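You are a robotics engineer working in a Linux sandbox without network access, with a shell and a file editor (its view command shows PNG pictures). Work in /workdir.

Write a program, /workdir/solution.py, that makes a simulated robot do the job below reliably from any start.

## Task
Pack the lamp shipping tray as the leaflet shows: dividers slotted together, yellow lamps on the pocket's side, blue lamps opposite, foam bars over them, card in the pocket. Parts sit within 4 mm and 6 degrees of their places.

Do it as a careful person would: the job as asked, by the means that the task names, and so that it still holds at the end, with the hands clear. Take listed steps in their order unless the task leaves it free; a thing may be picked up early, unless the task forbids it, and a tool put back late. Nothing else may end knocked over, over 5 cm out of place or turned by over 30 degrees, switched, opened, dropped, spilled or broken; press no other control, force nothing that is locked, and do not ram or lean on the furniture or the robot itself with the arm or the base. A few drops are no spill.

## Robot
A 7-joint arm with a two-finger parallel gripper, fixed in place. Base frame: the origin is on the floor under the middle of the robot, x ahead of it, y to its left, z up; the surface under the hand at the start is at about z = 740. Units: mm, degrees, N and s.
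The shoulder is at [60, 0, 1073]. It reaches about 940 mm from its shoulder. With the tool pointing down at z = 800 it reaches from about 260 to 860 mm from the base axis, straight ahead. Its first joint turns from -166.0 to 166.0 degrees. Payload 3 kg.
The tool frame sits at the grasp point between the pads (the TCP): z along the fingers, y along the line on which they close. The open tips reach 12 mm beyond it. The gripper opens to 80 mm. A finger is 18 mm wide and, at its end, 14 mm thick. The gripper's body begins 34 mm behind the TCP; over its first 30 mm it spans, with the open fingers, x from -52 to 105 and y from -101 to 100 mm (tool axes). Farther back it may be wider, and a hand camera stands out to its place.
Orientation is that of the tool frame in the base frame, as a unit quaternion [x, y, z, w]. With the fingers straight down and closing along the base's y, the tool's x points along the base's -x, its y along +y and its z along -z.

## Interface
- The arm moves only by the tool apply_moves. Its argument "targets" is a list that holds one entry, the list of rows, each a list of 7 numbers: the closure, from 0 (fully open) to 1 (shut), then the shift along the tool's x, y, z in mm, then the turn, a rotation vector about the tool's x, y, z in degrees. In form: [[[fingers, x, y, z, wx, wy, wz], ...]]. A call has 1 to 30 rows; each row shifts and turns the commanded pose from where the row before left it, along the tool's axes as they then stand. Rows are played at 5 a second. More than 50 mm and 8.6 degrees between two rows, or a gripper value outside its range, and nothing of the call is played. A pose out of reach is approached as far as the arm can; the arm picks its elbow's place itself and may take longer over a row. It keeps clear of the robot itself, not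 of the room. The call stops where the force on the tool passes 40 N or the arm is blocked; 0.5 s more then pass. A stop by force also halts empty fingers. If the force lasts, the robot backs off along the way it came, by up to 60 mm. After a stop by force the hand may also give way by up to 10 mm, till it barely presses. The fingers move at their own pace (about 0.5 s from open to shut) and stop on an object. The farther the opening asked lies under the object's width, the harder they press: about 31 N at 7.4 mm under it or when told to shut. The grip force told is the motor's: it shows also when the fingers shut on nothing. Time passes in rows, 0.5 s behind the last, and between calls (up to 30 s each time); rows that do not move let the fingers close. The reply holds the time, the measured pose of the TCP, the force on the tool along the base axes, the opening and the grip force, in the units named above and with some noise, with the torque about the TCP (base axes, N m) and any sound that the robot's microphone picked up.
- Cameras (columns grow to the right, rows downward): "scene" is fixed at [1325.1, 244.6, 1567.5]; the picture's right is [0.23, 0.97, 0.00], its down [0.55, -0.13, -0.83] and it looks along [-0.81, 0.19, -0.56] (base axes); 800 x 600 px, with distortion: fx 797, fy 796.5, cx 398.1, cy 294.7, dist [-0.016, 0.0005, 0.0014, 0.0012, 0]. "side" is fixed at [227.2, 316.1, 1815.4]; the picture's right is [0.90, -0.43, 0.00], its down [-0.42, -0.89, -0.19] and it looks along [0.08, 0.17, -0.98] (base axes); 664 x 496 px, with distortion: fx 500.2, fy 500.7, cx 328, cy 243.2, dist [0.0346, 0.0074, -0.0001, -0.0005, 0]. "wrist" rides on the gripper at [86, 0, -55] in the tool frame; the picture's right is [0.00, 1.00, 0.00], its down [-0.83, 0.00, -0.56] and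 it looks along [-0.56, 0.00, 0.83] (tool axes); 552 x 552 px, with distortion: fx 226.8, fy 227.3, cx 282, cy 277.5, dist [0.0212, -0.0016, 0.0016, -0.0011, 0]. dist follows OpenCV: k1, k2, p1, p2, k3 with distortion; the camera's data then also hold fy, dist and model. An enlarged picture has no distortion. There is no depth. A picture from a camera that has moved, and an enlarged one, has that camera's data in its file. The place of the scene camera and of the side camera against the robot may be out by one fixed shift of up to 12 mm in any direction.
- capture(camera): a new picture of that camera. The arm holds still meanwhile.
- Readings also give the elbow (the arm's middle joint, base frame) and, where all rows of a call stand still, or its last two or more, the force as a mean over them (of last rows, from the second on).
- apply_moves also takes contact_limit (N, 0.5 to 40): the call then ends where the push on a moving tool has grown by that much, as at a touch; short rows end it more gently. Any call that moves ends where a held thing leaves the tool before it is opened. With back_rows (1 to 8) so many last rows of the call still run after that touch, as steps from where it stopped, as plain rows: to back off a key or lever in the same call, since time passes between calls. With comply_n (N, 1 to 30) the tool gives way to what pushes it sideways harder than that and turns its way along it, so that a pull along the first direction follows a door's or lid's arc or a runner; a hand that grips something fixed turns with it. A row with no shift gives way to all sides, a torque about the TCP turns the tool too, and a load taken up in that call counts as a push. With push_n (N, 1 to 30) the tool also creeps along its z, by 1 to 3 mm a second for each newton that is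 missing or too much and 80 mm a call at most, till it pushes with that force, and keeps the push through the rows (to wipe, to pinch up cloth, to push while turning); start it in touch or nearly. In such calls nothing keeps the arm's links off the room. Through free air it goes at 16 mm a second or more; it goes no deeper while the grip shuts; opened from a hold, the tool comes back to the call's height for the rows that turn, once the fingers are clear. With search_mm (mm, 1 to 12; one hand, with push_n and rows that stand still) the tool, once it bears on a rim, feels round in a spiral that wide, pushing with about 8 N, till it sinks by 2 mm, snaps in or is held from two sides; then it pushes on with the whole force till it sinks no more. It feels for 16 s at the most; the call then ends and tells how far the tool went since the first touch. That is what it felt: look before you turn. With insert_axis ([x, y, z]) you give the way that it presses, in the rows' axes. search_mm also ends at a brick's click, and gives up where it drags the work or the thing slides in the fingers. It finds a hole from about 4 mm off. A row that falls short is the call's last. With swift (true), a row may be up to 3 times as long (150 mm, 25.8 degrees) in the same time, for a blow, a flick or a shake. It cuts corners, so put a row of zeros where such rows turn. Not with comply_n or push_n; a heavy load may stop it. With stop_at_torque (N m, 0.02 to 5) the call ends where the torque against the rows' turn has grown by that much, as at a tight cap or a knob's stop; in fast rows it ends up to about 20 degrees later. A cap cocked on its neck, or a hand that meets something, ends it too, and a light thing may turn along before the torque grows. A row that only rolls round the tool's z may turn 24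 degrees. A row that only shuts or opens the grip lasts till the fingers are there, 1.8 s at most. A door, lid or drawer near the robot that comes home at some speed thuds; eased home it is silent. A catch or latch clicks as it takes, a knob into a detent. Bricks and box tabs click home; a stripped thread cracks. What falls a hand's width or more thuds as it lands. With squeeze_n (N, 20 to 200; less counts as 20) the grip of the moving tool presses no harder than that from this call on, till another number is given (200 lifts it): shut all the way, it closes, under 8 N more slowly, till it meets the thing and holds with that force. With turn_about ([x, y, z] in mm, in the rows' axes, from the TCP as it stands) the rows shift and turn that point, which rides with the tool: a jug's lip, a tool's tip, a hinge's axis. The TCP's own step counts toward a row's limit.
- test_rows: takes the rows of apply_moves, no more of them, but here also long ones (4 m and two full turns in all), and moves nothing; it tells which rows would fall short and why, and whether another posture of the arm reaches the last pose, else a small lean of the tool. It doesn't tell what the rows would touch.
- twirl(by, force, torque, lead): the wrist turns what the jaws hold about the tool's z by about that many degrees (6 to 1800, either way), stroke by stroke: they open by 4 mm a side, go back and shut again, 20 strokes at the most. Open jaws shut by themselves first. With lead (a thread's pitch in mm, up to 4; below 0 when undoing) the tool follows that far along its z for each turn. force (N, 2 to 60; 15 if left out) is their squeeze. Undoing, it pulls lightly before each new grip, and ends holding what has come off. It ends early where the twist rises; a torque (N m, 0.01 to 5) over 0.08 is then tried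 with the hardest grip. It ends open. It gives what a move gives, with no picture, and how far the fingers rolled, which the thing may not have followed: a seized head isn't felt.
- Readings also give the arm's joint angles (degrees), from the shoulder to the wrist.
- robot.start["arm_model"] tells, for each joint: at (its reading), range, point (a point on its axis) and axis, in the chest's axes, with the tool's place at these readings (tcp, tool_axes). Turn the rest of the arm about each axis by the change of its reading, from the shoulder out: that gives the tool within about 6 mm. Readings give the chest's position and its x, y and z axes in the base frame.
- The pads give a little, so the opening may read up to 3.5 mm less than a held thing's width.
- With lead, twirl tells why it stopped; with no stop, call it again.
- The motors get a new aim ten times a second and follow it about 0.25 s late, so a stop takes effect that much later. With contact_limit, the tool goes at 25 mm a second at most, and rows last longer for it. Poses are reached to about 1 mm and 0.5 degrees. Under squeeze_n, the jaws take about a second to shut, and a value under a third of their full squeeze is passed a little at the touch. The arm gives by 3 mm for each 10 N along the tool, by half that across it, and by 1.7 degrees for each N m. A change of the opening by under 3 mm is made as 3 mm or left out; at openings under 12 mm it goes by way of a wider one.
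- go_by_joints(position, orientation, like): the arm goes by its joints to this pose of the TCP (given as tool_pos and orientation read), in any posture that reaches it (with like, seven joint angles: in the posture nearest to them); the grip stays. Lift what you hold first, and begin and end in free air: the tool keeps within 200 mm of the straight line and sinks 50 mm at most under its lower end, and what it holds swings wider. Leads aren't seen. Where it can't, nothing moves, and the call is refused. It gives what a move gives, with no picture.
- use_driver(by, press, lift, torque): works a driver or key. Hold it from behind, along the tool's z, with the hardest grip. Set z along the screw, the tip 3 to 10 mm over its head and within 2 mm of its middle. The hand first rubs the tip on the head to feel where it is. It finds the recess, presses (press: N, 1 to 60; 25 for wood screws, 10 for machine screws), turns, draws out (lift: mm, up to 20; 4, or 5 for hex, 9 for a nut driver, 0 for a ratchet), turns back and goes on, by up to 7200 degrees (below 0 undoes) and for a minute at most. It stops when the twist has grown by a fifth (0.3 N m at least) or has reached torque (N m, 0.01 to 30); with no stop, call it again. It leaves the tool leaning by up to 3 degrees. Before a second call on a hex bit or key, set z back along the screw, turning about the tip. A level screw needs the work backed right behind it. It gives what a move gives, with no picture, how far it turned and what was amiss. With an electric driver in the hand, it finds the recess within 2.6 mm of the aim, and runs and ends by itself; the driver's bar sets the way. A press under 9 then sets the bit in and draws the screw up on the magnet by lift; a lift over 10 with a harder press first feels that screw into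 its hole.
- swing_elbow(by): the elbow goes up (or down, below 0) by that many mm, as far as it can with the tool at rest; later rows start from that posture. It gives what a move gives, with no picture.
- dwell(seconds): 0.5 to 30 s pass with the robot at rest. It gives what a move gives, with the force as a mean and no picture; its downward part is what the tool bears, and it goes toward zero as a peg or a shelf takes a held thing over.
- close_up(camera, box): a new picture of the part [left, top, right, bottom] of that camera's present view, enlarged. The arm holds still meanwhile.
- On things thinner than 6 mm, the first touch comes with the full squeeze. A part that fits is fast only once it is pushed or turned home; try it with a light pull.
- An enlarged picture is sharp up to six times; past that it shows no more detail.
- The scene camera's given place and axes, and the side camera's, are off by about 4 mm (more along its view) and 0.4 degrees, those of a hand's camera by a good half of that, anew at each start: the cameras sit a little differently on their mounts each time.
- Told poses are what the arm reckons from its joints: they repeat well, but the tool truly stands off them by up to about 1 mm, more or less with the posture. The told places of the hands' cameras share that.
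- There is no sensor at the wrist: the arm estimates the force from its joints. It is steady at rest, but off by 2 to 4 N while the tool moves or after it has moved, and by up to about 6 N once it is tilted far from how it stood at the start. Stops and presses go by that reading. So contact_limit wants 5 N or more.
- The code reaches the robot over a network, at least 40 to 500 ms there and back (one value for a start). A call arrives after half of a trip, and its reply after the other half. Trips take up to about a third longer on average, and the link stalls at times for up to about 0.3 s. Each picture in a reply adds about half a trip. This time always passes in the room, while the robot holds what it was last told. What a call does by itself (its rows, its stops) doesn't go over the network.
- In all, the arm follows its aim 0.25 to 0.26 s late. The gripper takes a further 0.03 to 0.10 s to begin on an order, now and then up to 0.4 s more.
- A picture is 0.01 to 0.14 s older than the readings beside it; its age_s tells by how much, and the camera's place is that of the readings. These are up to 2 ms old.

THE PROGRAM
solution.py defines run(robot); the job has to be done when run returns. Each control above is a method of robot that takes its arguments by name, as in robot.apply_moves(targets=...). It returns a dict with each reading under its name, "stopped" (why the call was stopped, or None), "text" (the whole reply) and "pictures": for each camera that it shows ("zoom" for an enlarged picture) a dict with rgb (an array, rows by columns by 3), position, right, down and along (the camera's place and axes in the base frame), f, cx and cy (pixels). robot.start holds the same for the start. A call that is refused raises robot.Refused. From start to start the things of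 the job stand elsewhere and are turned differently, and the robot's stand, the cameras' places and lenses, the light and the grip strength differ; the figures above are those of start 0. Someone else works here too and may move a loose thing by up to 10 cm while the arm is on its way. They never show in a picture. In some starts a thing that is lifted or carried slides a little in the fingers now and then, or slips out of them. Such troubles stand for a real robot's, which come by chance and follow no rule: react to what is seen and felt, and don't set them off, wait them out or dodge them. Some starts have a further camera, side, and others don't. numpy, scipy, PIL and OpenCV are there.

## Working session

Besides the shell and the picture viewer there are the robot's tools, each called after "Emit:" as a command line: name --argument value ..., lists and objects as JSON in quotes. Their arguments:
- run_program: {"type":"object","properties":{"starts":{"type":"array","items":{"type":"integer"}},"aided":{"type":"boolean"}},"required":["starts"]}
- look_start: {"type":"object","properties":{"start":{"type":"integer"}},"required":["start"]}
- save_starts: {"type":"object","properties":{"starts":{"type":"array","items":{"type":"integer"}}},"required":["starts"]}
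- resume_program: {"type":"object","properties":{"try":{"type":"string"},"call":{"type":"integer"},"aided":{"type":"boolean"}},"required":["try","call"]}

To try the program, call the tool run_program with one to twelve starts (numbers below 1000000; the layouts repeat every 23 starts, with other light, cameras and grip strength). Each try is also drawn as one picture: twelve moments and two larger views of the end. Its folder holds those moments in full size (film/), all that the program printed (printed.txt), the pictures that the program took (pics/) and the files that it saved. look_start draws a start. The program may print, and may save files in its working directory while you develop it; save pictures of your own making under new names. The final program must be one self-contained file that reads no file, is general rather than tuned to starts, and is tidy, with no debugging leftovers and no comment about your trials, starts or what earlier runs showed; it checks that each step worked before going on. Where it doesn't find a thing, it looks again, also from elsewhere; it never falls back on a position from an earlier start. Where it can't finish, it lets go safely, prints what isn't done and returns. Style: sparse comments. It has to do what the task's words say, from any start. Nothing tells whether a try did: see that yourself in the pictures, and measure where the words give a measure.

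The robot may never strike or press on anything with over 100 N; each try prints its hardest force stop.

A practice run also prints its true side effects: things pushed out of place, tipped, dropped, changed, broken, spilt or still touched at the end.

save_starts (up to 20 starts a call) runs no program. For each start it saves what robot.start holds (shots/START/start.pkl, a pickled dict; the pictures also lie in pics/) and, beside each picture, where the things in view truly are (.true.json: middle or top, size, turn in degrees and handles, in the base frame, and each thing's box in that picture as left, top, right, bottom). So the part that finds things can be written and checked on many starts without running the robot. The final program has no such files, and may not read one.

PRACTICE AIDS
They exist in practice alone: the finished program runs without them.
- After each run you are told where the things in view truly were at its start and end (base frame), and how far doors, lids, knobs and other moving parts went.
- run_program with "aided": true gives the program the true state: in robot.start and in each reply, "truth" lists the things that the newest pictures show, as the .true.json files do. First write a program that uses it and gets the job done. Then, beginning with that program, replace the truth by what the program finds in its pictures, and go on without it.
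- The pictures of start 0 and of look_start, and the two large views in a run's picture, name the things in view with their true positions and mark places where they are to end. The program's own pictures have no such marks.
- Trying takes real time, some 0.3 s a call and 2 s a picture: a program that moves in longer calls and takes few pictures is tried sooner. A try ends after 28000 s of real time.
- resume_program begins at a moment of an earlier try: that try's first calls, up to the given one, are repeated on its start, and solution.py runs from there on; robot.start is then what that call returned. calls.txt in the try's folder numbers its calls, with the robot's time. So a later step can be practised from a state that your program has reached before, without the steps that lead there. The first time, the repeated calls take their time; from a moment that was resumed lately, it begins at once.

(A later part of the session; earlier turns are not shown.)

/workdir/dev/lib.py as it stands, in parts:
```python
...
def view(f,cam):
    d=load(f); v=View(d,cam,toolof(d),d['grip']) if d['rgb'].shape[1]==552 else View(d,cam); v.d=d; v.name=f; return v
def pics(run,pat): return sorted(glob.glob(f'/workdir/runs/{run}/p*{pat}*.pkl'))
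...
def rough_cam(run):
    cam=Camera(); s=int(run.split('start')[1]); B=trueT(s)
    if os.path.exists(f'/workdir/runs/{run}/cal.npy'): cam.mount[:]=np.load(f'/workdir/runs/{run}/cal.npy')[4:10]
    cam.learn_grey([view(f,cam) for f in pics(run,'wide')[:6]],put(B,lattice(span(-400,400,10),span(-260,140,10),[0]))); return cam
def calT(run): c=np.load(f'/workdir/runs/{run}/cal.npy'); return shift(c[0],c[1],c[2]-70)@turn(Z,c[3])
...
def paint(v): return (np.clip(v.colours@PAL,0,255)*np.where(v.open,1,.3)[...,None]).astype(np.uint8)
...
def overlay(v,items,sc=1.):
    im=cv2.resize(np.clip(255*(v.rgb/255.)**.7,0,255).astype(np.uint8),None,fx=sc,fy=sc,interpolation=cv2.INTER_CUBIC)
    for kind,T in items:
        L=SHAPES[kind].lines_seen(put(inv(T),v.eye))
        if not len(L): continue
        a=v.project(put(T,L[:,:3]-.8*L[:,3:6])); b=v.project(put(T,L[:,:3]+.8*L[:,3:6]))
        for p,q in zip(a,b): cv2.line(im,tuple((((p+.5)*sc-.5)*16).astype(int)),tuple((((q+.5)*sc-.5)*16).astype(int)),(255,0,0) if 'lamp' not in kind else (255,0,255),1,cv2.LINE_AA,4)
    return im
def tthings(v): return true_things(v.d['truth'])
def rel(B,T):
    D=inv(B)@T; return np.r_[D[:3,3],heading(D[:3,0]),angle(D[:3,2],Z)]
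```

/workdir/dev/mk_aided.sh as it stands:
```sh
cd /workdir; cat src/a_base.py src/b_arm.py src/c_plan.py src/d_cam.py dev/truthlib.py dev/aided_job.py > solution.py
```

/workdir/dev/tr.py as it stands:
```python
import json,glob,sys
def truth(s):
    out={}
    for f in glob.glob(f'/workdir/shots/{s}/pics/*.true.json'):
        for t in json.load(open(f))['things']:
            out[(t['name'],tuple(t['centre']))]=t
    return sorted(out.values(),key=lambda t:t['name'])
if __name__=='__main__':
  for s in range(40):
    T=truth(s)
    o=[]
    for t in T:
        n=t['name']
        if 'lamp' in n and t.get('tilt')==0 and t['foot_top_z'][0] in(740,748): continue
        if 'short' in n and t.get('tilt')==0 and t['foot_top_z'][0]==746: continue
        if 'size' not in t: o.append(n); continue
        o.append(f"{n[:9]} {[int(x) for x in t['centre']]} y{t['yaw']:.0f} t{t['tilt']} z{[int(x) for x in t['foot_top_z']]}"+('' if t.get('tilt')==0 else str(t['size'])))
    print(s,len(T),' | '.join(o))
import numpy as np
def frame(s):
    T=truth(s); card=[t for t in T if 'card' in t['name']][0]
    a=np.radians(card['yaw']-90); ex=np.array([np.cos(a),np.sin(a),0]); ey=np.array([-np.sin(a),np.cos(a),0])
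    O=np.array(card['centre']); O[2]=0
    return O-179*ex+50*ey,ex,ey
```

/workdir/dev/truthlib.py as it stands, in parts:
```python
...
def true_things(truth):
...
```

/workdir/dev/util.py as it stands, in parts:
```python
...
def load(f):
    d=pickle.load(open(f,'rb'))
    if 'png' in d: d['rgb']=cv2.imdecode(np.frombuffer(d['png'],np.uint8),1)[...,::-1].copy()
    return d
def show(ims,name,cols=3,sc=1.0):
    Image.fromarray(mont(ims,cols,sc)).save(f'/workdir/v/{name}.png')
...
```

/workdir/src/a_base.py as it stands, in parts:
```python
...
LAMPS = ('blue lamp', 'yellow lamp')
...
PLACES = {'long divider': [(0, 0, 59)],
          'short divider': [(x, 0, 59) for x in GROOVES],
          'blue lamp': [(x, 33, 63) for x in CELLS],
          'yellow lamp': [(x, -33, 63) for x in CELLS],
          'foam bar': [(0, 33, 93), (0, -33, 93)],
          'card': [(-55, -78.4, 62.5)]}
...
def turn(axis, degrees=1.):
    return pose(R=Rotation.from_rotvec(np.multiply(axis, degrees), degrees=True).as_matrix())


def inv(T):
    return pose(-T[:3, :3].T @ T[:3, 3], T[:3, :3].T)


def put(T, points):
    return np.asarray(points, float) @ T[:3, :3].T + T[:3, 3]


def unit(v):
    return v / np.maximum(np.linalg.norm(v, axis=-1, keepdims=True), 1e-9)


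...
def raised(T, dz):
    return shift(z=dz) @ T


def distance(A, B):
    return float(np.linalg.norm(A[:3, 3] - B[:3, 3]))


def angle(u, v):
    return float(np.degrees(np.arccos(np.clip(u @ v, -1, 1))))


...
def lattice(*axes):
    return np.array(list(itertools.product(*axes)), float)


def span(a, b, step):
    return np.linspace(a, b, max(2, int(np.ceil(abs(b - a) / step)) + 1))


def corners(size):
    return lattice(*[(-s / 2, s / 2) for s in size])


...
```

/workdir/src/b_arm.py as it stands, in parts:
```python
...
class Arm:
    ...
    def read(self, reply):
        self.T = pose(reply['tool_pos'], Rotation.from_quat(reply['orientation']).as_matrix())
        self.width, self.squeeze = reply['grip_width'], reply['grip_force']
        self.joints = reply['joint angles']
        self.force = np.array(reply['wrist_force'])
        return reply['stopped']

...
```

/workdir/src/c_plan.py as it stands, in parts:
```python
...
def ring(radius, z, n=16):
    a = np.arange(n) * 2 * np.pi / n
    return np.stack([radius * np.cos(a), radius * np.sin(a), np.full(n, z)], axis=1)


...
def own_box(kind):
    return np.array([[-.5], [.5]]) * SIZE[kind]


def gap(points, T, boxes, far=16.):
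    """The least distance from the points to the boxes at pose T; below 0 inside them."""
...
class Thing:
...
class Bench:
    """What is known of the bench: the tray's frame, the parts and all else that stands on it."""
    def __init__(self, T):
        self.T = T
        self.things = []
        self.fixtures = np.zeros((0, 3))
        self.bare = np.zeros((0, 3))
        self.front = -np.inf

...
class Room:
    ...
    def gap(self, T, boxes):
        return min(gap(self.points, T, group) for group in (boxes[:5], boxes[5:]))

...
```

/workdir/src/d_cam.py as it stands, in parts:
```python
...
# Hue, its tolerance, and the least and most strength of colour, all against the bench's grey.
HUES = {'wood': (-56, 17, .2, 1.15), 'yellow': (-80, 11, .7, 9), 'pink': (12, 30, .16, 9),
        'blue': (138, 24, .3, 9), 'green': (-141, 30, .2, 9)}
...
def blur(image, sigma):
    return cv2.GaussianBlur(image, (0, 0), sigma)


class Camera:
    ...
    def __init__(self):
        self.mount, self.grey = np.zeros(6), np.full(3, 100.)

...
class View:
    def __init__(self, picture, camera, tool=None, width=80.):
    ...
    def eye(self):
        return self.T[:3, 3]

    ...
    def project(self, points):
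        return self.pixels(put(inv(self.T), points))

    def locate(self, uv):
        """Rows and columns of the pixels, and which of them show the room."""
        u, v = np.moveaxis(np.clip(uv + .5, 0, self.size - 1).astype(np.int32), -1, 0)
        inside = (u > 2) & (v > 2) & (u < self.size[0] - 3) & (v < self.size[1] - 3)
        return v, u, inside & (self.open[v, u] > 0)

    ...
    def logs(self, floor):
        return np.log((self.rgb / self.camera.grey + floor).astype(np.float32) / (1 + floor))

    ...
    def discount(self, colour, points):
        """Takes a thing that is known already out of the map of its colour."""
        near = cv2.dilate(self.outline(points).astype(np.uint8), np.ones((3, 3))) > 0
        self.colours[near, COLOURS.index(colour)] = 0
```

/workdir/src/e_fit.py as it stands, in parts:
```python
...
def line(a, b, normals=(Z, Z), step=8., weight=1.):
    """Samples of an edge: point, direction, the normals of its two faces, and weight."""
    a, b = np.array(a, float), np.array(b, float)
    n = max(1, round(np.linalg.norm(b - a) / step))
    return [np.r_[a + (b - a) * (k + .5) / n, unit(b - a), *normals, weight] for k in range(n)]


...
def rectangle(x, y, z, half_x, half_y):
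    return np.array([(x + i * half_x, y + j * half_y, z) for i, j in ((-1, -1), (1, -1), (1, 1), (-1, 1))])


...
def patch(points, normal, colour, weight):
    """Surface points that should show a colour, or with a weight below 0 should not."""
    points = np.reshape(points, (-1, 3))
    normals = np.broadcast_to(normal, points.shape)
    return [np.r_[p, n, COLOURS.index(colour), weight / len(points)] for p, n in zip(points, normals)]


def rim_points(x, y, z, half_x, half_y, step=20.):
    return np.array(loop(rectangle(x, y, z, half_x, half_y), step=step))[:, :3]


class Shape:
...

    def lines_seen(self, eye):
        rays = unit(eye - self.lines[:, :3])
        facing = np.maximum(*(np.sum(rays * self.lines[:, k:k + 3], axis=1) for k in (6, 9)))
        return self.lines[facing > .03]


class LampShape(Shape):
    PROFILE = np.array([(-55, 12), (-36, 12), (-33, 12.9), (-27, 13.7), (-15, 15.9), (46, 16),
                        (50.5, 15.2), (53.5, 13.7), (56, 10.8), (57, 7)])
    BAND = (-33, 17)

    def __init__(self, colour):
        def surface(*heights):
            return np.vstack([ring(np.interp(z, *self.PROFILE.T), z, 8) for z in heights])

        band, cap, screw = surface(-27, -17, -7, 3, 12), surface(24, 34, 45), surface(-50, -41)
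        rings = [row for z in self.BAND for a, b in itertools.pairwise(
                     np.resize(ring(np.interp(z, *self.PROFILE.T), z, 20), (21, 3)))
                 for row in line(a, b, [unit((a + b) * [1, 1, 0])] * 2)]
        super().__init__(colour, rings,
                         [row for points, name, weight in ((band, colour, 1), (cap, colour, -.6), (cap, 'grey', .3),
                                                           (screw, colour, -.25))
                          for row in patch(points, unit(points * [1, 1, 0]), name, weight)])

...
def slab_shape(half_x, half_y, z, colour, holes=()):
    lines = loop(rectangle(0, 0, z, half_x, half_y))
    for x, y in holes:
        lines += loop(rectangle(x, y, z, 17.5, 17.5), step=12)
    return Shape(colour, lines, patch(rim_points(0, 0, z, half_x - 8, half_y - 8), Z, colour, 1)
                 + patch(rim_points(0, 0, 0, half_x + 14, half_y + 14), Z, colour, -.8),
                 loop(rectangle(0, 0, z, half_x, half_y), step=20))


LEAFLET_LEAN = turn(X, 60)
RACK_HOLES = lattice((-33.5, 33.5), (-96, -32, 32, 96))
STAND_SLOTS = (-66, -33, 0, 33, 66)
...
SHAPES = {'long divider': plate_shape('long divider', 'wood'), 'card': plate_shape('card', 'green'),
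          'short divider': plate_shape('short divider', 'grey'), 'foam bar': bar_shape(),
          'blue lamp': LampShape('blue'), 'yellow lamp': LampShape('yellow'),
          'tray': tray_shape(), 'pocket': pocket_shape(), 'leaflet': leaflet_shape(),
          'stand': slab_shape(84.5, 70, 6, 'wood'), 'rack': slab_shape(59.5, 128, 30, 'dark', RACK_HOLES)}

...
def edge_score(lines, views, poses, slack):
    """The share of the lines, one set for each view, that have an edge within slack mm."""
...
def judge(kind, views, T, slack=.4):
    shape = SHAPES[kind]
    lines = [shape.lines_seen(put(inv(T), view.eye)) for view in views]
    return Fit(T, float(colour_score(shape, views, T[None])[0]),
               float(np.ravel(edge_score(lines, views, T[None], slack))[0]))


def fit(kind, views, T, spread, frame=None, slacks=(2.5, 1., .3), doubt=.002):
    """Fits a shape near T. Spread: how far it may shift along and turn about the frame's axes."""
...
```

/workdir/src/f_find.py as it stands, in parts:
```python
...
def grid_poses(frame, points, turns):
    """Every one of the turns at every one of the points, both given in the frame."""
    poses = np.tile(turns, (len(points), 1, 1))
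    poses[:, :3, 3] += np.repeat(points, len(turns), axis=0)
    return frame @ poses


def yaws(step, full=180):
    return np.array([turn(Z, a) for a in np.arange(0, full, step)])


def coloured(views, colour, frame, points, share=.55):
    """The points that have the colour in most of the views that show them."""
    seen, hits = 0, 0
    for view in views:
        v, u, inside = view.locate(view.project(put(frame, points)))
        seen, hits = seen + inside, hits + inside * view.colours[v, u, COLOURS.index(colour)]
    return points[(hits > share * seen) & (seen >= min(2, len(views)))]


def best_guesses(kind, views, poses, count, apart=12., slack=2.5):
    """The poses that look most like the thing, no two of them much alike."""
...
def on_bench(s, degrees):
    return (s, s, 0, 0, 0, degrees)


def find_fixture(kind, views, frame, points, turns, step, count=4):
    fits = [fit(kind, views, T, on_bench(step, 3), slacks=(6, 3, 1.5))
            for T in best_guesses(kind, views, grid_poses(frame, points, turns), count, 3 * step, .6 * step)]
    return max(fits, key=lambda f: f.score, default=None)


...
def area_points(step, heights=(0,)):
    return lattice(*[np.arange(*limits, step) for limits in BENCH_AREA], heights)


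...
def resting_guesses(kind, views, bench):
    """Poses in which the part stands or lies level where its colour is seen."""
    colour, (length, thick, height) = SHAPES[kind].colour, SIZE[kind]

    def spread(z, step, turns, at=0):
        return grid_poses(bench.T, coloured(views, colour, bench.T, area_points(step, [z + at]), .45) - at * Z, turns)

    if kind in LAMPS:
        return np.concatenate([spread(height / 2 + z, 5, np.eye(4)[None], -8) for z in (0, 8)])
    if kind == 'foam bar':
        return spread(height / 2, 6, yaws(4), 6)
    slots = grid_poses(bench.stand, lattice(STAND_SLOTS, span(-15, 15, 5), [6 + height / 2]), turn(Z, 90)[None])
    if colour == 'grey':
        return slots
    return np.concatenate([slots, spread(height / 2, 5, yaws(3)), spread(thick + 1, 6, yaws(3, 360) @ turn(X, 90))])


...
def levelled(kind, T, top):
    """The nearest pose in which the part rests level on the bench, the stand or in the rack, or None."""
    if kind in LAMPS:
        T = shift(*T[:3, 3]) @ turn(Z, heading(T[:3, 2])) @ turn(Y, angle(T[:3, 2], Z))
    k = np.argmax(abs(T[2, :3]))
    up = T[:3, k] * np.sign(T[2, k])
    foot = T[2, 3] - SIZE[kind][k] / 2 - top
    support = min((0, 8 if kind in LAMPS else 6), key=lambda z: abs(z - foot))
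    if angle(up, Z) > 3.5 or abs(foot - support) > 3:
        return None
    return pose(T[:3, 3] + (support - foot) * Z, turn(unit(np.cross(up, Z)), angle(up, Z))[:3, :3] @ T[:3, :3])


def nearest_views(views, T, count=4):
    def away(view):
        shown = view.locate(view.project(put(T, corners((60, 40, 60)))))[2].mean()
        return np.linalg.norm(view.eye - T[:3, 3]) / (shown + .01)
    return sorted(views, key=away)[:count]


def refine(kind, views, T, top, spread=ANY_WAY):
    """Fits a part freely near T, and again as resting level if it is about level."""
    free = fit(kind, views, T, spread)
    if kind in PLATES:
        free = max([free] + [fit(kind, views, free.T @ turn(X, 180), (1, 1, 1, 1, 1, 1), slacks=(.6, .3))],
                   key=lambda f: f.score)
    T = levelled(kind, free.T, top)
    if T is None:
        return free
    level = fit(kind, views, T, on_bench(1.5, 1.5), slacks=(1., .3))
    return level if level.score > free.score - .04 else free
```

View /workdir/v/g1.png

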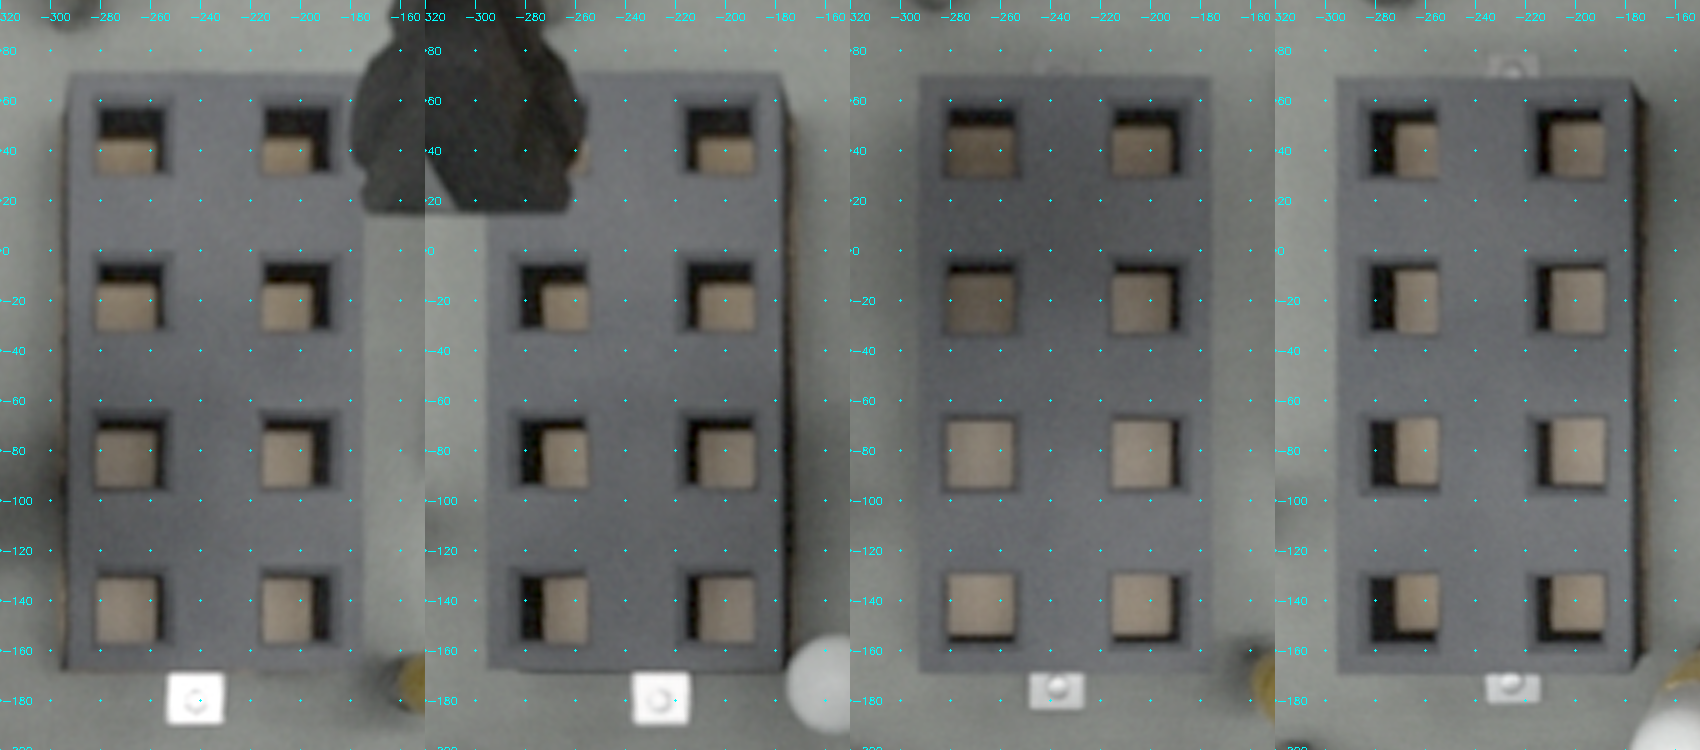

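```bash
cd /workdir; python3 - <<'E'
s=open('src/e_fit.py').read()
s=s.replace("rectangle(x, y, z, 17.5, 17.5), step=12","rectangle(x, y, z - 3, 14, 14), step=12").replace("lattice((-33.5, 33.5), (-96, -32, 32, 96))","lattice((-33, 33), (-93, -31, 31, 93))").replace("slab_shape(59.5, 128, 30,","slab_shape(58, 118, 34,")
open('src/e_fit.py','w').write(s)
s=open('src/c_plan.py').read()
s=s.replace('''        self.fixtures = np.zeros((0, 3))
''','''        self.stand = None
        self.fixtures = np.zeros((0, 3))
''')
open('src/c_plan.py','w').write(s)
E
cat >> src/f_find.py <<'E'


def overlaps(kind, T, points):
    return gap(points, T, own_box(kind)[None] * ([.7, .7, 1] if kind in LAMPS else 1) + [[-1.], [1.]]) < -.5


def accept(kind, views, bench, guesses, wanted):
    """Adds the best of the guesses to the bench's things, up to the wanted number."""
    fits = [refine(kind, nearest_views(views, T), T, bench.top) for T in guesses]
    found = 0
    for f in sorted(fits, key=lambda f: -f.score):
        taken = any(distance(t.T, f.T) < (20 if kind in LAMPS else 12) and t.kind == kind for t in bench.things)
        if DEBUG: print('      ', kind, rel(bench.T, f.T).round(), 'e%.2f c%.2f' % (f.edges, f.colour), 'taken' * taken)
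        if found < wanted and not taken and f.edges > .3 and f.colour > .25:
            bench.things.append(Thing(kind, f.T))
            found += 1
    return found
E
cat > dev/g10.py <<'E'
from lib import *
DEBUG=True
for run in sys.argv[1:]:
    cam=rough_cam(run); B=calT(run); vs=[view(f,cam) for f in pics(run,'wide')]; b=Bench(B); o=[]
    t=time.time()
    for kind,step,turns in (('stand',8,yaws(90)),('rack',8,yaws(90)),('leaflet',12,np.array([turn(Z,a) for a in range(-24,25,4)]))):
        pts=area_points(step); pts=pts[pts[:,1]>100] if kind=='leaflet' else pts[(abs(pts[:,0])>150)|(abs(pts[:,1])>110)]
        F=find_fixture(kind,vs,B,pts,turns,step); setattr(b,kind,F.T)
        o.append(f"{kind} {rel(B,F.T)[[0,1,3]].round()} e{F.edges:.2f} c{F.colour:.2f}")
    print(run,*o,round(time.time()-t,1))
    for v in vs:
        v.discount('wood',put(B,corners((240,156,72))+[0,0,36])); v.discount('wood',put(b.stand,corners((170,141,6))+[0,0,3]))
    for kind in PLACES:
        t=time.time(); P=resting_guesses(kind,vs,b); n=len(PLACES[kind]); G=best_guesses(kind,vs,P,n+2,25); t1=time.time()
        accept(kind,vs,b,G,n); print('  ',len(P),round(t1-t,1),round(time.time()-t1,1))
E
cd dev; python3 g10.py 009_start6 009_start11 | sed 's/  */ /g'
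```

```text
009_start6 stand [245. -51. -0.] e0.41 c0.43 rack [-235. -50. -0.] e0.70 c0.26 leaflet [ 36. 206. -1.] e0.67 c0.71 4.4Traceback (most recent call last):
  File "/workdir/dev/g10.py", line 15, in <module>
    accept(kind,vs,b,G,n); print('  ',len(P),round(t1-t,1),round(time.time()-t1,1))
    ~~~~~~^^^^^^^^^^^^^^^
  File "/workdir/src/f_find.py", line 189, in accept
    if DEBUG: print('      ', kind, rel(bench.T, f.T).round(), 'e%.2f c%.2f' % (f.edges, f.colour), 'taken' * taken)
       ^^^^^
NameError: name 'DEBUG' is not defined
```

```bash
cd /workdir; sed -i "s/^        if DEBUG: print(\(.*\)$/        dbg(\1  #D/" src/f_find.py; cat >> dev/lib.py <<'E'
def dbg(*a):
    if os.environ.get('DBG'): print(*a)
E
cd dev; DBG=1 python3 g10.py 009_start6 009_start11 | sed 's/  */ /g'
```

```text
009_start6 stand [245. -51. -0.] e0.41 c0.43 rack [-235. -50. -0.] e0.70 c0.26 leaflet [ 36. 206. -1.] e0.67 c0.71 4.6
 long divider [309. -52. 31. 90. 5.] e0.39 c0.34 
 long divider [133. 205. 31. -0. 7.] e0.30 c0.11 
 long divider [ 63. 209. 27. -1. 8.] e0.24 c0.10 
 38495 2.8 1.6
 short divider [279. -51. 31. 90. 0.] e0.41 c0.76 
 short divider [245. -51. 31. 90. 0.] e0.45 c0.66 
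 short divider [212. -51. 31. 90. 0.] e0.47 c0.48 
 short divider [305. -38. 33. 90. 5.] e0.34 c0.30 
 short divider [309. -67. 30. 89. 5.] e0.32 c0.16 
 35 0.0 2.2
 blue lamp [-344. -218. 59. -6. 1.] e0.68 c0.71 
 blue lamp [-228. 182. 62. 7. 2.] e0.65 c0.72 
 blue lamp [-240. -232. 57. 75. 0.] e0.65 c0.61 
 blue lamp [-374. -94. 57. 53. 0.] e0.64 c0.48 
 blue lamp [396. -58. 55. 2. 5.] e0.21 c0.47 
 blue lamp [376. -53. 69. 0. 4.] e0.14 c0.48 
 450 0.0 1.4
 yellow lamp [-343. 153. 60. 0. 2.] e0.61 c0.58 
 yellow lamp [-161. -224. 58. 1. 1.] e0.63 c0.50 
 yellow lamp [-69. 132. 59. 3. 3.] e0.56 c0.48 
 yellow lamp [-345. 1. 57. -35. 0.] e0.55 c0.42 
 yellow lamp [-412. -24. 68. -1. 7.] e0.12 c0.39 
 yellow lamp [-453. -7. 56. 1. 9.] e0.12 c0.39 
 164 0.0 1.4
 foam bar [ -30. -129. 9. 0. 0.] e0.65 c0.94 
 foam bar [ 10. -219. 9. 1. 0.] e0.64 c0.94 
 foam bar [ 14. -129. 9. 0. 0.] e0.45 c0.71 
 foam bar [ 54. -219. 9. 1. 0.] e0.43 c0.71 
 23805 1.3 1.7
 card [179. -50. 44. 89. 0.] e0.52 c0.44 
 card [179. -50. 44. 89. 0.] e0.52 c0.44 taken
 card [179. -50. 44. 88. 0.] e0.51 c0.44 taken
 24155 0.8 0.9
009_start11 stand [245. -51. -0.] e0.49 c0.42 rack [-235. -50. 0.] e0.71 c0.44 leaflet [-26. 206. 0.] e0.76 c0.74 4.5
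 long divider [353. -26. 25. 99. 0.] e0.51 c0.82 
 long divider [357. -52. 25. 99. 180.] e0.33 c0.65 
 long divider [361. -81. 25. 98. 0.] e0.37 c0.53 
 86195 5.7 1.9
 short divider [275. -51. 31. 89. 10.] e0.44 c0.72 
 short divider [245. -50. 31. 90. 0.] e0.47 c0.64 
 short divider [212. -50. 31. 90. 0.] e0.49 c0.45 
 short divider [305. -50. 24. 91. 176.] e0.25 c0.47 
 short divider [188. -51. 27. 83. 9.] e0.27 c0.17 
 35 0.0 2.0
 blue lamp [-332. 101. 59. 2. 2.] e0.62 c0.76 
 blue lamp [-353. -143. 57. 5. 0.] e0.67 c0.67 
 blue lamp [-315. -216. 57. 36. 0.] e0.68 c0.62 
 blue lamp [-331. 23. 57. -52. 0.] e0.58 c0.60 
 blue lamp [395. -78. 59. -6. 14.] e0.30 c0.43 
 blue lamp [-133. 54. 57. -131. 0.] e0.18 c0.21 
 370 0.0 1.5
 yellow lamp [-365. -67. 57. -18. 0.] e0.65 c0.43 
 yellow lamp [-147. 125. 60. 2. 3.] e0.55 c0.59 
 yellow lamp [-147. 127. 57. -94. 0.] e0.56 c0.54 taken
 yellow lamp [-392. -12. 64. 0. 9.] e0.12 c0.44 
 yellow lamp [-444. -12. 60. 0. 6.] e0.11 c0.35 
 yellow lamp [-372. -46. 59. 3. 6.] e0.13 c0.28 
 169 0.0 1.3
 foam bar [ 6. -213. 9. 171. 0.] e0.69 c0.95 
 foam bar [ 0. -131. 9. 0. 0.] e0.68 c0.93 
 foam bar [ 44. -131. 9. 0. 0.] e0.48 c0.70 
 foam bar [ 49. -219. 9. 171. 0.] e0.47 c0.68 
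 22140 1.2 1.7
 card [181. -49. 44. 91. 5.] e0.56 c0.48 
 card [180. -50. 44. 90. 0.] e0.57 c0.44 taken
 card [180. -50. 44. 91. 0.] e0.57 c0.45 taken
 25655 0.9 0.8
```

```bash
cd /workdir; python3 - <<'E'
s=open('src/f_find.py').read()
a=s.index("def refine("); b=s.index("def overlaps(")
s=s[:a]+'''def refine(kind, views, T, top, doubt=3.):
    """Fits a part near T: as resting level, unless some other pose is clearly better."""
    def level_fit(T):
        T = levelled(kind, T, top)
        return [] if T is None else [fit(kind, views, T, on_bench(doubt, 2 * (kind not in LAMPS or T[2, 2] < .5)))]

    level = level_fit(T)
    free = fit(kind, views, level[0].T if level else T, (doubt, doubt, doubt, 4, 4, 4))
    best = next((f for f in level or level_fit(free.T) if f.score > free.score - .07), free)
    if kind.endswith('divider') and best.T[2, 2] < .95:
        best = max(best, judge(kind, views, best.T @ turn(X, 180)), key=lambda f: f.score)
    return best


'''+s[b:]
s=s.replace("if angle(up, Z) > 3.5 or abs(foot - support) > 3:","if angle(up, Z) > 6 or abs(foot - support) > 4:")
open('src/f_find.py','w').write(s)
E
cd dev; sed -i 's/G=best_guesses(kind,vs,P,n+2,25)/G=best_guesses(kind,vs,P,14 if kind in LAMPS else n+2,25)/' g10.py; cat >> g10.py <<'E'
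    for t in true_things(pickle.load(open(pics(run,'wide')[0],'rb'))['truth']+sum([v.d['truth'] for v in vs],[])):
        m=min([o for o in b.things if o.kind==t.kind],key=lambda o:distance(o.T,t.T),default=None)
        if m is None or distance(m.T,t.T)>2.5 or abs(m.tilt-t.raw['tilt'])>2: print('  BAD',t.kind,rel(B,t.T),m and rel(B,m.T))
E
DBG=1 python3 g10.py 009_start11 | sed 's/  */ /g' | grep -E "yellow|BAD|divider"; python3 g10.py 009_start4 009_start5 009_start6 009_start7 009_start9 008_start0 008_start2 | grep -E "BAD|stand"
```

```text
 long divider [353. -26. 25. 99. 0.] e0.51 c0.82 
 long divider [353. -27. 25. 99. 0.] e0.51 c0.82 taken
 long divider [361. -81. 25. 98. 0.] e0.37 c0.53 
 short divider [279. -50. 31. 90. 0.] e0.45 c0.74 
 short divider [245. -50. 31. 90. 0.] e0.47 c0.65 
 short divider [287. -49. 32. 90. 20.] e0.46 c0.63 taken
 short divider [213. -50. 31. 90. 0.] e0.49 c0.46 
 short divider [212. -50. 31. 90. 0.] e0.49 c0.45 taken
 yellow lamp [-365. -67. 58. 92. 1.] e0.66 c0.44 
 yellow lamp [-365. -67. 57. 90. 0.] e0.65 c0.43 taken
 yellow lamp [-147. 126. 60. 92. 2.] e0.55 c0.59 
 yellow lamp [-147. 127. 57. 90. 0.] e0.56 c0.55 taken
 yellow lamp [-381. -20. 64. 87. 22.] e0.14 c0.45 
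 yellow lamp [-398. -17. 65. 90. 0.] e0.11 c0.37 
 yellow lamp [-445. -13. 57. 90. 0.] e0.09 c0.41 
 yellow lamp [-412. -20. 65. 90. 0.] e0.10 c0.24 
 yellow lamp [-362. -36. 65. 90. 0.] e0.12 c0.15 
 BAD card [179.14 -49.69 42.46 89.94 0. ] [180.56 -49.7 43.24 91.81 2.61]
 BAD yellow lamp [-144. -183.34 56.46 -125.06 0. ] [-364.52 -67.06 58.36 92.1 1.27]
 BAD yellow lamp [-147.93 -119.34 56.46 116.94 0. ] [-364.52 -67.06 58.36 92.1 1.27]
 BAD yellow lamp [-147.67 125.66 56.46 -146.06 0. ] [-147.07 126.03 59.52 91.64 2.42]
009_start4 stand [246. -50.  -0.] e0.44 c0.42 rack [-235.  -50.    0.] e0.70 c0.32 leaflet [ 66. 160.   6.] e0.70 c0.78 5.0
  BAD yellow lamp [-211.9   185.37   56.34 -120.98    0.  ] [-211.46  185.14   60.63   53.02    3.47]
  BAD yellow lamp [-288.95  119.58   56.34  -60.98    0.  ] [-288.25  119.04   59.99   48.48    1.85]
  BAD blue lamp [-244.28 -234.66   56.34   26.02    0.  ] [-243.93 -235.67   59.06   45.71    0.75]
  BAD blue lamp [-350.48  152.79   56.34  157.02    0.  ] [-350.01  152.94   58.52   51.46    2.01]
009_start5 stand [246. -50.  -0.] e0.48 c0.46 rack [-235.  -50.    0.] e0.68 c0.34 leaflet [-15. 176.  -1.] e0.57 c0.59 5.2
  BAD blue lamp [-371.86 -147.31   56.93   26.92    0.  ] [-371.73 -147.97   59.87   42.27    1.65]
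  BAD blue lamp [-214.48  131.06   56.93   95.92    0.  ] [-214.63  131.04   59.57   42.19    2.25]
  BAD blue lamp [-138.11  130.95   56.93 -123.08    0.  ] [-138.18  128.26   65.     44.92    0.  ]
  BAD blue lamp [-345.21  189.94   56.93  118.92    0.  ] [-344.83  188.91   60.24   50.3     2.16]
009_start6 stand [245. -51.  -0.] e0.41 c0.43 rack [-235.  -50.   -0.] e0.70 c0.26 leaflet [ 36. 206.  -1.] e0.67 c0.71 4.9
  BAD short divider [276.52 -49.19  30.92  89.99   0.  ] [278.65 -50.65  31.    89.94   0.  ]
  BAD card [177.52 -49.17  42.92  89.99   0.  ] [180.2  -50.18  42.19  91.35   1.48]
  BAD yellow lamp [-344.44  153.95   56.92   71.99    0.  ] [-342.99  152.82   60.25    0.9     2.46]
  BAD blue lamp [-229.43  182.92   56.92  157.99    0.  ] [-227.58  181.86   61.43    7.23    1.97]
  BAD blue lamp [-345.52 -217.05   56.92  162.99    0.  ] [-344.22 -218.37   59.04    1.15    1.28]
009_start7 stand [245. -50.  -0.] e0.47 c0.40 rack [-235.  -50.    0.] e0.63 c0.38 leaflet [ 26. 191.   6.] e0.71 c0.67 4.9
  BAD yellow lamp [-144.07 -157.38   56.28  179.09    0.  ] [-143.06 -229.06   57.     45.09    0.  ]
  BAD yellow lamp [-342.29  -21.94   56.28  -21.91    0.  ] [-342.48  -20.78   58.54   46.22    1.33]
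  BAD blue lamp [-174.22  116.93   56.28  153.09    0.  ] [-173.98  116.42   60.48   53.35    2.21]
009_start9 stand [246. -51.  -0.] e0.44 c0.40 rack [-235.  -50.    0.] e0.69 c0.32 leaflet [-24. 198.   2.] e0.61 c0.70 4.9
  BAD yellow lamp [-104.54  112.05   56.49  170.97    0.  ] [-105.26  109.92   67.47   44.01    7.71]
  BAD yellow lamp [-164.63  129.76   56.49  -36.03    0.  ] [-164.74  130.07   60.27   46.57    2.15]
  BAD yellow lamp [-324.46   83.17   56.49   46.97    0.  ] [-324.93   82.68   59.91   48.09    1.96]
  BAD yellow lamp [-238.17  126.97   56.49  116.97    0.  ] [-237.87  127.57   59.58   40.1     2.79]
008_start0 stand [245. -50.  -0.] e0.43 c0.49 rack [-235.  -50.    0.] e0.64 c0.32 leaflet [-43. 199.   1.] e0.58 c0.65 5.2
  BAD yellow lamp [-172.34  113.43   56.72 -103.03    0.  ] [-171.51  113.65   59.24    0.07    1.15]
  BAD yellow lamp [-329.32  143.53   56.72   -6.03    0.  ] [-329.47  143.31   59.43    2.57    2.41]
  BAD yellow lamp [-239.32  138.47   56.72  161.97    0.  ] [-238.63  138.95   58.82   -1.41    2.02]
  BAD blue lamp [-339.37   55.53   56.72   -0.03    0.  ] [-339.8    55.54   59.73    5.21    0.99]
008_start2 stand [246. -50.  -0.] e0.47 c0.45 rack [-235.  -50.    0.] e0.67 c0.37 leaflet [ 36. 192.   3.] e0.67 c0.61 5.8
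  BAD blue lamp [-297.53  157.5    56.81  -53.99    0.  ] [-297.07  157.95   59.57   47.18    1.53]
  BAD blue lamp [-158.23  134.18   56.81   -5.99    0.  ] [-158.49  134.63   59.62   45.69    1.32]
```

```bash
cd /workdir/dev; cat > g12.py <<'E'
from lib import *
run='009_start11'; cam=rough_cam(run); B=calT(run); vs=[view(f,cam) for f in pics(run,'wide')]; ims=[];p=[]
for v in vs:
    u=np.clip(v.project(put(B,(-146,-150,50))).astype(int)-55,0,442)
    ims.append(cv2.resize(overlay(v,[])[u[1]:u[1]+110,u[0]:u[0]+110],(275,275),interpolation=cv2.INTER_CUBIC)); p.append(cv2.resize(paint(v)[u[1]:u[1]+110,u[0]:u[0]+110],(275,275),interpolation=cv2.INTER_NEAREST))
show(ims+p,'g1',6)
# hue statistics
for run in ('009_start11','009_start7','009_start6','009_start5','008_start0'):
    cam=rough_cam(run); B=calT(run); vs=[view(f,cam) for f in pics(run,'wide')]; H={'y':[],'w':[]}
    for v in vs:
        L=blur(v.logs(.07),.9)
        def samp(P):
            r,c,ok=v.locate(v.project(P)); x=L[r[ok],c[ok]]; return np.c_[np.degrees(np.arctan2(x[:,2]-x[:,1],x[:,0]-x[:,1])),np.hypot(x[:,2]-x[:,1],x[:,0]-x[:,1]),x[:,1]]
        for t in tthings(v):
            if t.kind=='yellow lamp' and angle(unit(v.eye-t.T[:3,3]),Z)>28:
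                d=unit((v.eye-t.T[:3,3])*[1,1,0]); H['y'].append(samp(t.T[:3,3]+16*d+np.outer([-12,-4,4],Z)))
        H['w'].append(samp(put(B,rim_points(0,0,70,113,71))))
        H['w'].append(samp(put(B,lattice(span(-100,100,20),[-76.5,65.8],[45,55]))))
    print(run,cam.grey,*[(k,np.percentile(np.vstack(h),[10,50,90],axis=0).T.round(2).tolist()) for k,h in H.items()])
E
python3 g12.py
```

```text
009_start11 [83. 86. 81.] ('y', [[-78.36, -77.33, -70.11], [0.79, 1.0, 1.17], [-0.76, -0.57, -0.46]]) ('w', [[-58.92, -52.66, -47.87], [0.41, 0.49, 0.66], [-1.45, -0.92, 0.16]])
009_start7 [86. 88. 85.] ('y', [[-79.36, -77.5, -75.27], [0.85, 1.05, 1.23], [-0.79, -0.59, -0.39]]) ('w', [[-56.27, -52.21, -44.34], [0.38, 0.44, 0.58], [-1.25, -0.83, 0.16]])
009_start6 [104.  99.  88.] ('y', [[-79.71, -78.4, -75.91], [0.91, 1.07, 1.17], [-0.6, -0.46, -0.3]]) ('w', [[-57.71, -53.69, -47.72], [0.37, 0.42, 0.58], [-1.18, -0.46, 0.26]])
009_start5 [90. 89. 81.] ('y', [[-78.64, -77.22, -73.03], [0.97, 1.16, 1.29], [-1.06, -0.61, -0.41]]) ('w', [[-57.49, -52.9, -49.51], [0.33, 0.44, 0.6], [-1.16, -0.43, 0.2]])
008_start0 [109.  97.  83.] ('y', [[-80.03, -78.21, -75.4], [0.88, 1.11, 1.25], [-0.66, -0.46, -0.31]]) ('w', [[-58.57, -54.85, -48.43], [0.36, 0.42, 0.62], [-1.18, -0.42, 0.2]])
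```

View /workdir/v/g1.png

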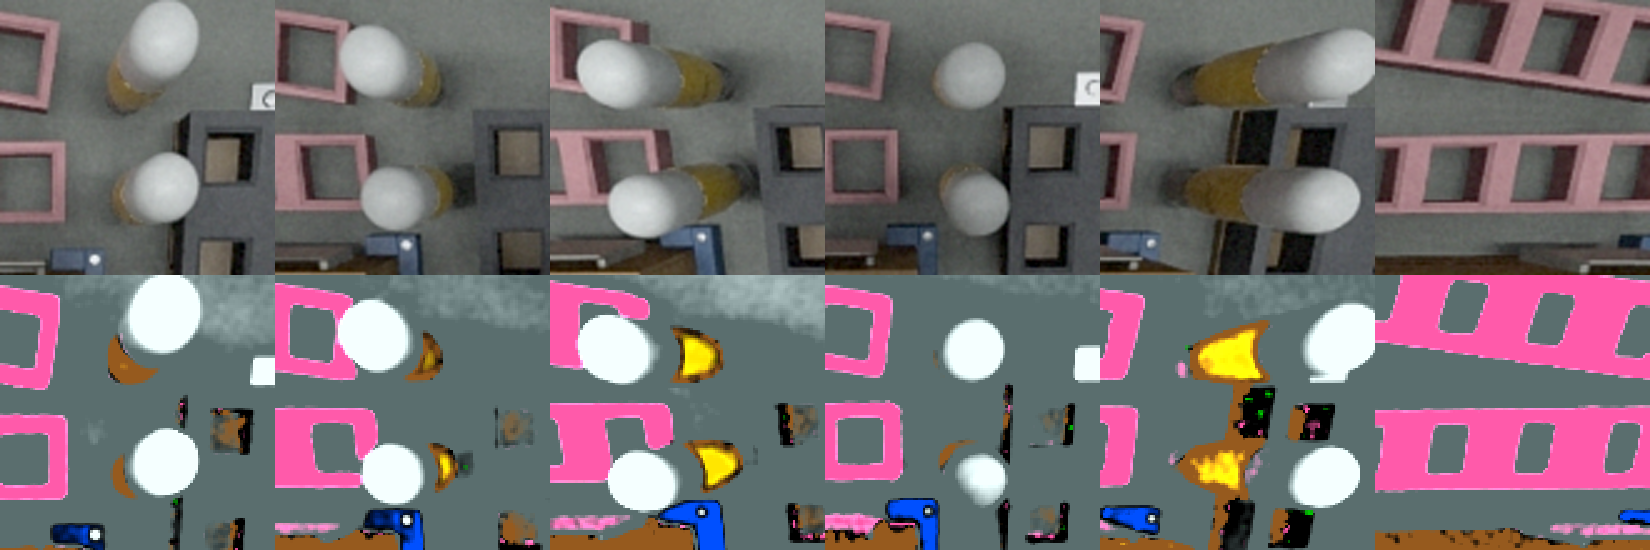

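```bash
cd /workdir; python3 - <<'E'
s=open('src/d_cam.py').read()
s=s.replace("'wood': (-56, 17, .2, 1.15), 'yellow': (-80, 11, .7, 9)","'wood': (-51, 14, .2, 1.), 'yellow': (-79, 13, .4, 9)")
open('src/d_cam.py','w').write(s)
s=open('src/e_fit.py').read()
a=s.index("        super().__init__(colour, rings,"); b=s.index("    def lines_seen(self, eye):\n        \"\"\"The rings")
s=s[:a]+'''        patches = [row for points, name, weight in ((band, colour, 1), (cap, colour, -.6), (screw, colour, -.25))
                   for row in patch(points, unit(points * [1, 1, 0]), name, weight)]
        super().__init__(colour, rings, patches + patch(surface(54), unit(surface(54) - 42 * Z), 'white', .2))

'''+s[b:]
open('src/e_fit.py','w').write(s)
s=open('src/f_find.py').read()
s=s.replace("def coloured(views, colour, frame, points, share=.55):","def coloured(views, colour, frame, points, share=.55):")
s=s.replace("    def spread(z, step, turns, at=0):\n        return grid_poses(bench.T, coloured(views, colour, bench.T, area_points(step, [z + at]), .45) - at * Z, turns)","    def spread(z, step, turns, at=0, share=.45):\n        return grid_poses(bench.T, coloured(views, colour, bench.T, area_points(step, [z + at]), share) - at * Z, turns)")
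s=s.replace("np.eye(4)[None], -8) for z in (0, 8)])","np.eye(4)[None], -18, .2) for z in (0, 8)])")
open('src/f_find.py','w').write(s)
E
cat > dev/g4.py <<'E'
from lib import *
data=[]
class Sil(LampShape):
    def lines_seen(self,eye):
        L=super().lines_seen(eye); return L[len(Shape.lines_seen(self,eye)):]
for k in LAMPS: SHAPES[k]=Sil(k.split()[0])
res={}
for run in ('009_start6','009_start7','009_start9','009_start11'):
    cam=rough_cam(run); vs=[view(f,cam) for f in pics(run,'wide')]
    for t in true_things(sum([v.d['truth'] for v in vs],[])):
        if t.kind not in LAMPS: continue
        T=fit(t.kind,vs,raised(t.T,.4),(1.5,1.5,0,0,0,0)).T
        for v in vs:
            a=angle(unit(v.eye-T[:3,3]),Z); key=int(a//20)*20
            for name,r,zs in (('top',16,np.arange(13,24,1.)),('low',13,np.arange(-38,-26,1.))):
                sc=[]
                for z in zs:
                    P=np.resize(ring(r,z,24),(25,3)); L=np.array([row for a,b in itertools.pairwise(P) for row in line(a,b,[unit((a+b)*[1,1,0])]*2)])
                    sc.append(np.ravel(edge_score([Shape('blue',L,[[0]*8]).lines_seen(put(inv(T),v.eye))],[v],T[None],.3))[0])
                res.setdefault((name,key),[]).append(sc)
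            L=SHAPES[t.kind].lines_seen(put(inv(T),v.eye)); L=L[L[:,2]>50]
            res.setdefault(('dome',key),[]).append([np.ravel(edge_score([L],[v],raised(T,dz)[None],.3))[0] for dz in range(-4,7)])
for k in sorted(res): print(k,len(res[k]),np.mean(res[k],0))
E
cd dev; python3 g4.py
```

```text
('dome', 0) 33 [0.11 0.14 0.17 0.19 0.2  0.19 0.17 0.14 0.1  0.07 0.05]
('dome', 20) 68 [0.19 0.26 0.35 0.44 0.49 0.47 0.39 0.29 0.19 0.11 0.07]
('dome', 40) 69 [0.06 0.08 0.1  0.13 0.14 0.13 0.09 0.06 0.04 0.03 0.02]
('dome', 60) 22 [0. 0. 0. 0. 0. 0. 0. 0. 0. 0. 0.]
('low', 0) 33 [0.47 0.47 0.48 0.48 0.49 0.49 0.49 0.49 0.48 0.48 0.47 0.46]
('low', 20) 68 [0.25 0.26 0.27 0.3  0.33 0.38 0.43 0.48 0.5  0.52 0.51 0.48]
('low', 40) 69 [0.09 0.09 0.09 0.11 0.13 0.16 0.2  0.24 0.26 0.26 0.25 0.23]
('low', 60) 22 [0.01 0.01 0.01 0.01 0.01 0.01 0.01 0.02 0.02 0.02 0.02 0.01]
('top', 0) 33 [0.4  0.42 0.43 0.44 0.45 0.45 0.45 0.44 0.43 0.42 0.4 ]
('top', 20) 68 [0.2  0.25 0.32 0.39 0.44 0.45 0.43 0.38 0.32 0.26 0.21]
('top', 40) 69 [0.06 0.07 0.1  0.13 0.16 0.17 0.16 0.13 0.1  0.07 0.05]
('top', 60) 22 [0. 0. 0. 0. 0. 0. 0. 0. 0. 0. 0.]
```

```bash
cd /workdir; python3 - <<'E'
s=open('src/e_fit.py').read()
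s=s.replace("(-36, 12), (-33, 12.9), (-27, 13.7), (-15, 15.9)","(-32, 12), (-29.5, 13.6), (-15, 15.9)").replace("BAND = (-33, 17)","BAND = (-29.5, 18)").replace("surface(-27, -17, -7, 3, 12)","surface(-24, -15, -6, 3, 12)")
open('src/e_fit.py','w').write(s)
E
cd dev;  python3 g10.py 009_start4 009_start5 009_start7 009_start9 009_start11 008_start0 008_start2 | grep -E "BAD|stand" | sed 's/  */ /g'
```

```text
009_start4 stand [246. -50. -0.] e0.44 c0.41 rack [-235. -50. 0.] e0.70 c0.32 leaflet [ 66. 160. 6.] e0.70 c0.78 5.9
 BAD yellow lamp [-211.9 185.37 56.34 -120.98 0. ] [-211.56 185.28 59.36 38.53 2.85]
009_start5 stand [245. -50. -0.] e0.48 c0.46 rack [-235. -50. 0.] e0.68 c0.34 leaflet [-15. 176. -1.] e0.57 c0.59 5.9
009_start7 stand [245. -50. -0.] e0.47 c0.39 rack [-235. -50. 0.] e0.63 c0.38 leaflet [ 26. 191. 6.] e0.71 c0.67 5.8
 BAD short divider [277.89 -49.92 30.28 90.09 0. ] [278.81 -48.91 32.04 90.54 2.18]
 BAD blue lamp [-268.55 -143.44 64.28 0.09 0. ] [-267.38 -142.28 62.77 48.65 3.68]
009_start9 stand [246. -51. -0.] e0.44 c0.39 rack [-235. -50. 0.] e0.69 c0.32 leaflet [-24. 198. 2.] e0.61 c0.70 5.3
 BAD yellow lamp [-104.54 112.05 56.49 170.97 0. ] [-105.25 109.75 67.16 47.65 6.34]
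 BAD yellow lamp [-164.63 129.76 56.49 -36.03 0. ] [-164.7 130.03 59.28 52.27 1.41]
 BAD yellow lamp [-238.17 126.97 56.49 116.97 0. ] [-238.14 127.75 58.16 41.84 2.13]
009_start11 stand [245. -51. -0.] e0.49 c0.41 rack [-235. -50. 0.] e0.71 c0.44 leaflet [-26. 206. 0.] e0.76 c0.74 5.9
 BAD card [179.14 -49.69 42.46 89.94 0. ] [180.52 -49.75 43.3 91.78 2.56]
 BAD yellow lamp [-147.67 125.66 56.46 -146.06 0. ] [-147.19 126.24 58.32 97.16 2.12]
008_start0 stand [245. -50. -0.] e0.44 c0.47 rack [-235. -50. 0.] e0.64 c0.32 leaflet [-43. 199. 1.] e0.58 c0.65 5.6
 BAD yellow lamp [-329.32 143.53 56.72 -6.03 0. ] [-329.43 143.31 58.47 -1.83 2.25]
008_start2 stand [246. -50. -0.] e0.47 c0.44 rack [-235. -50. 0.] e0.67 c0.37 leaflet [ 36. 192. 3.] e0.67 c0.61 5.5
```

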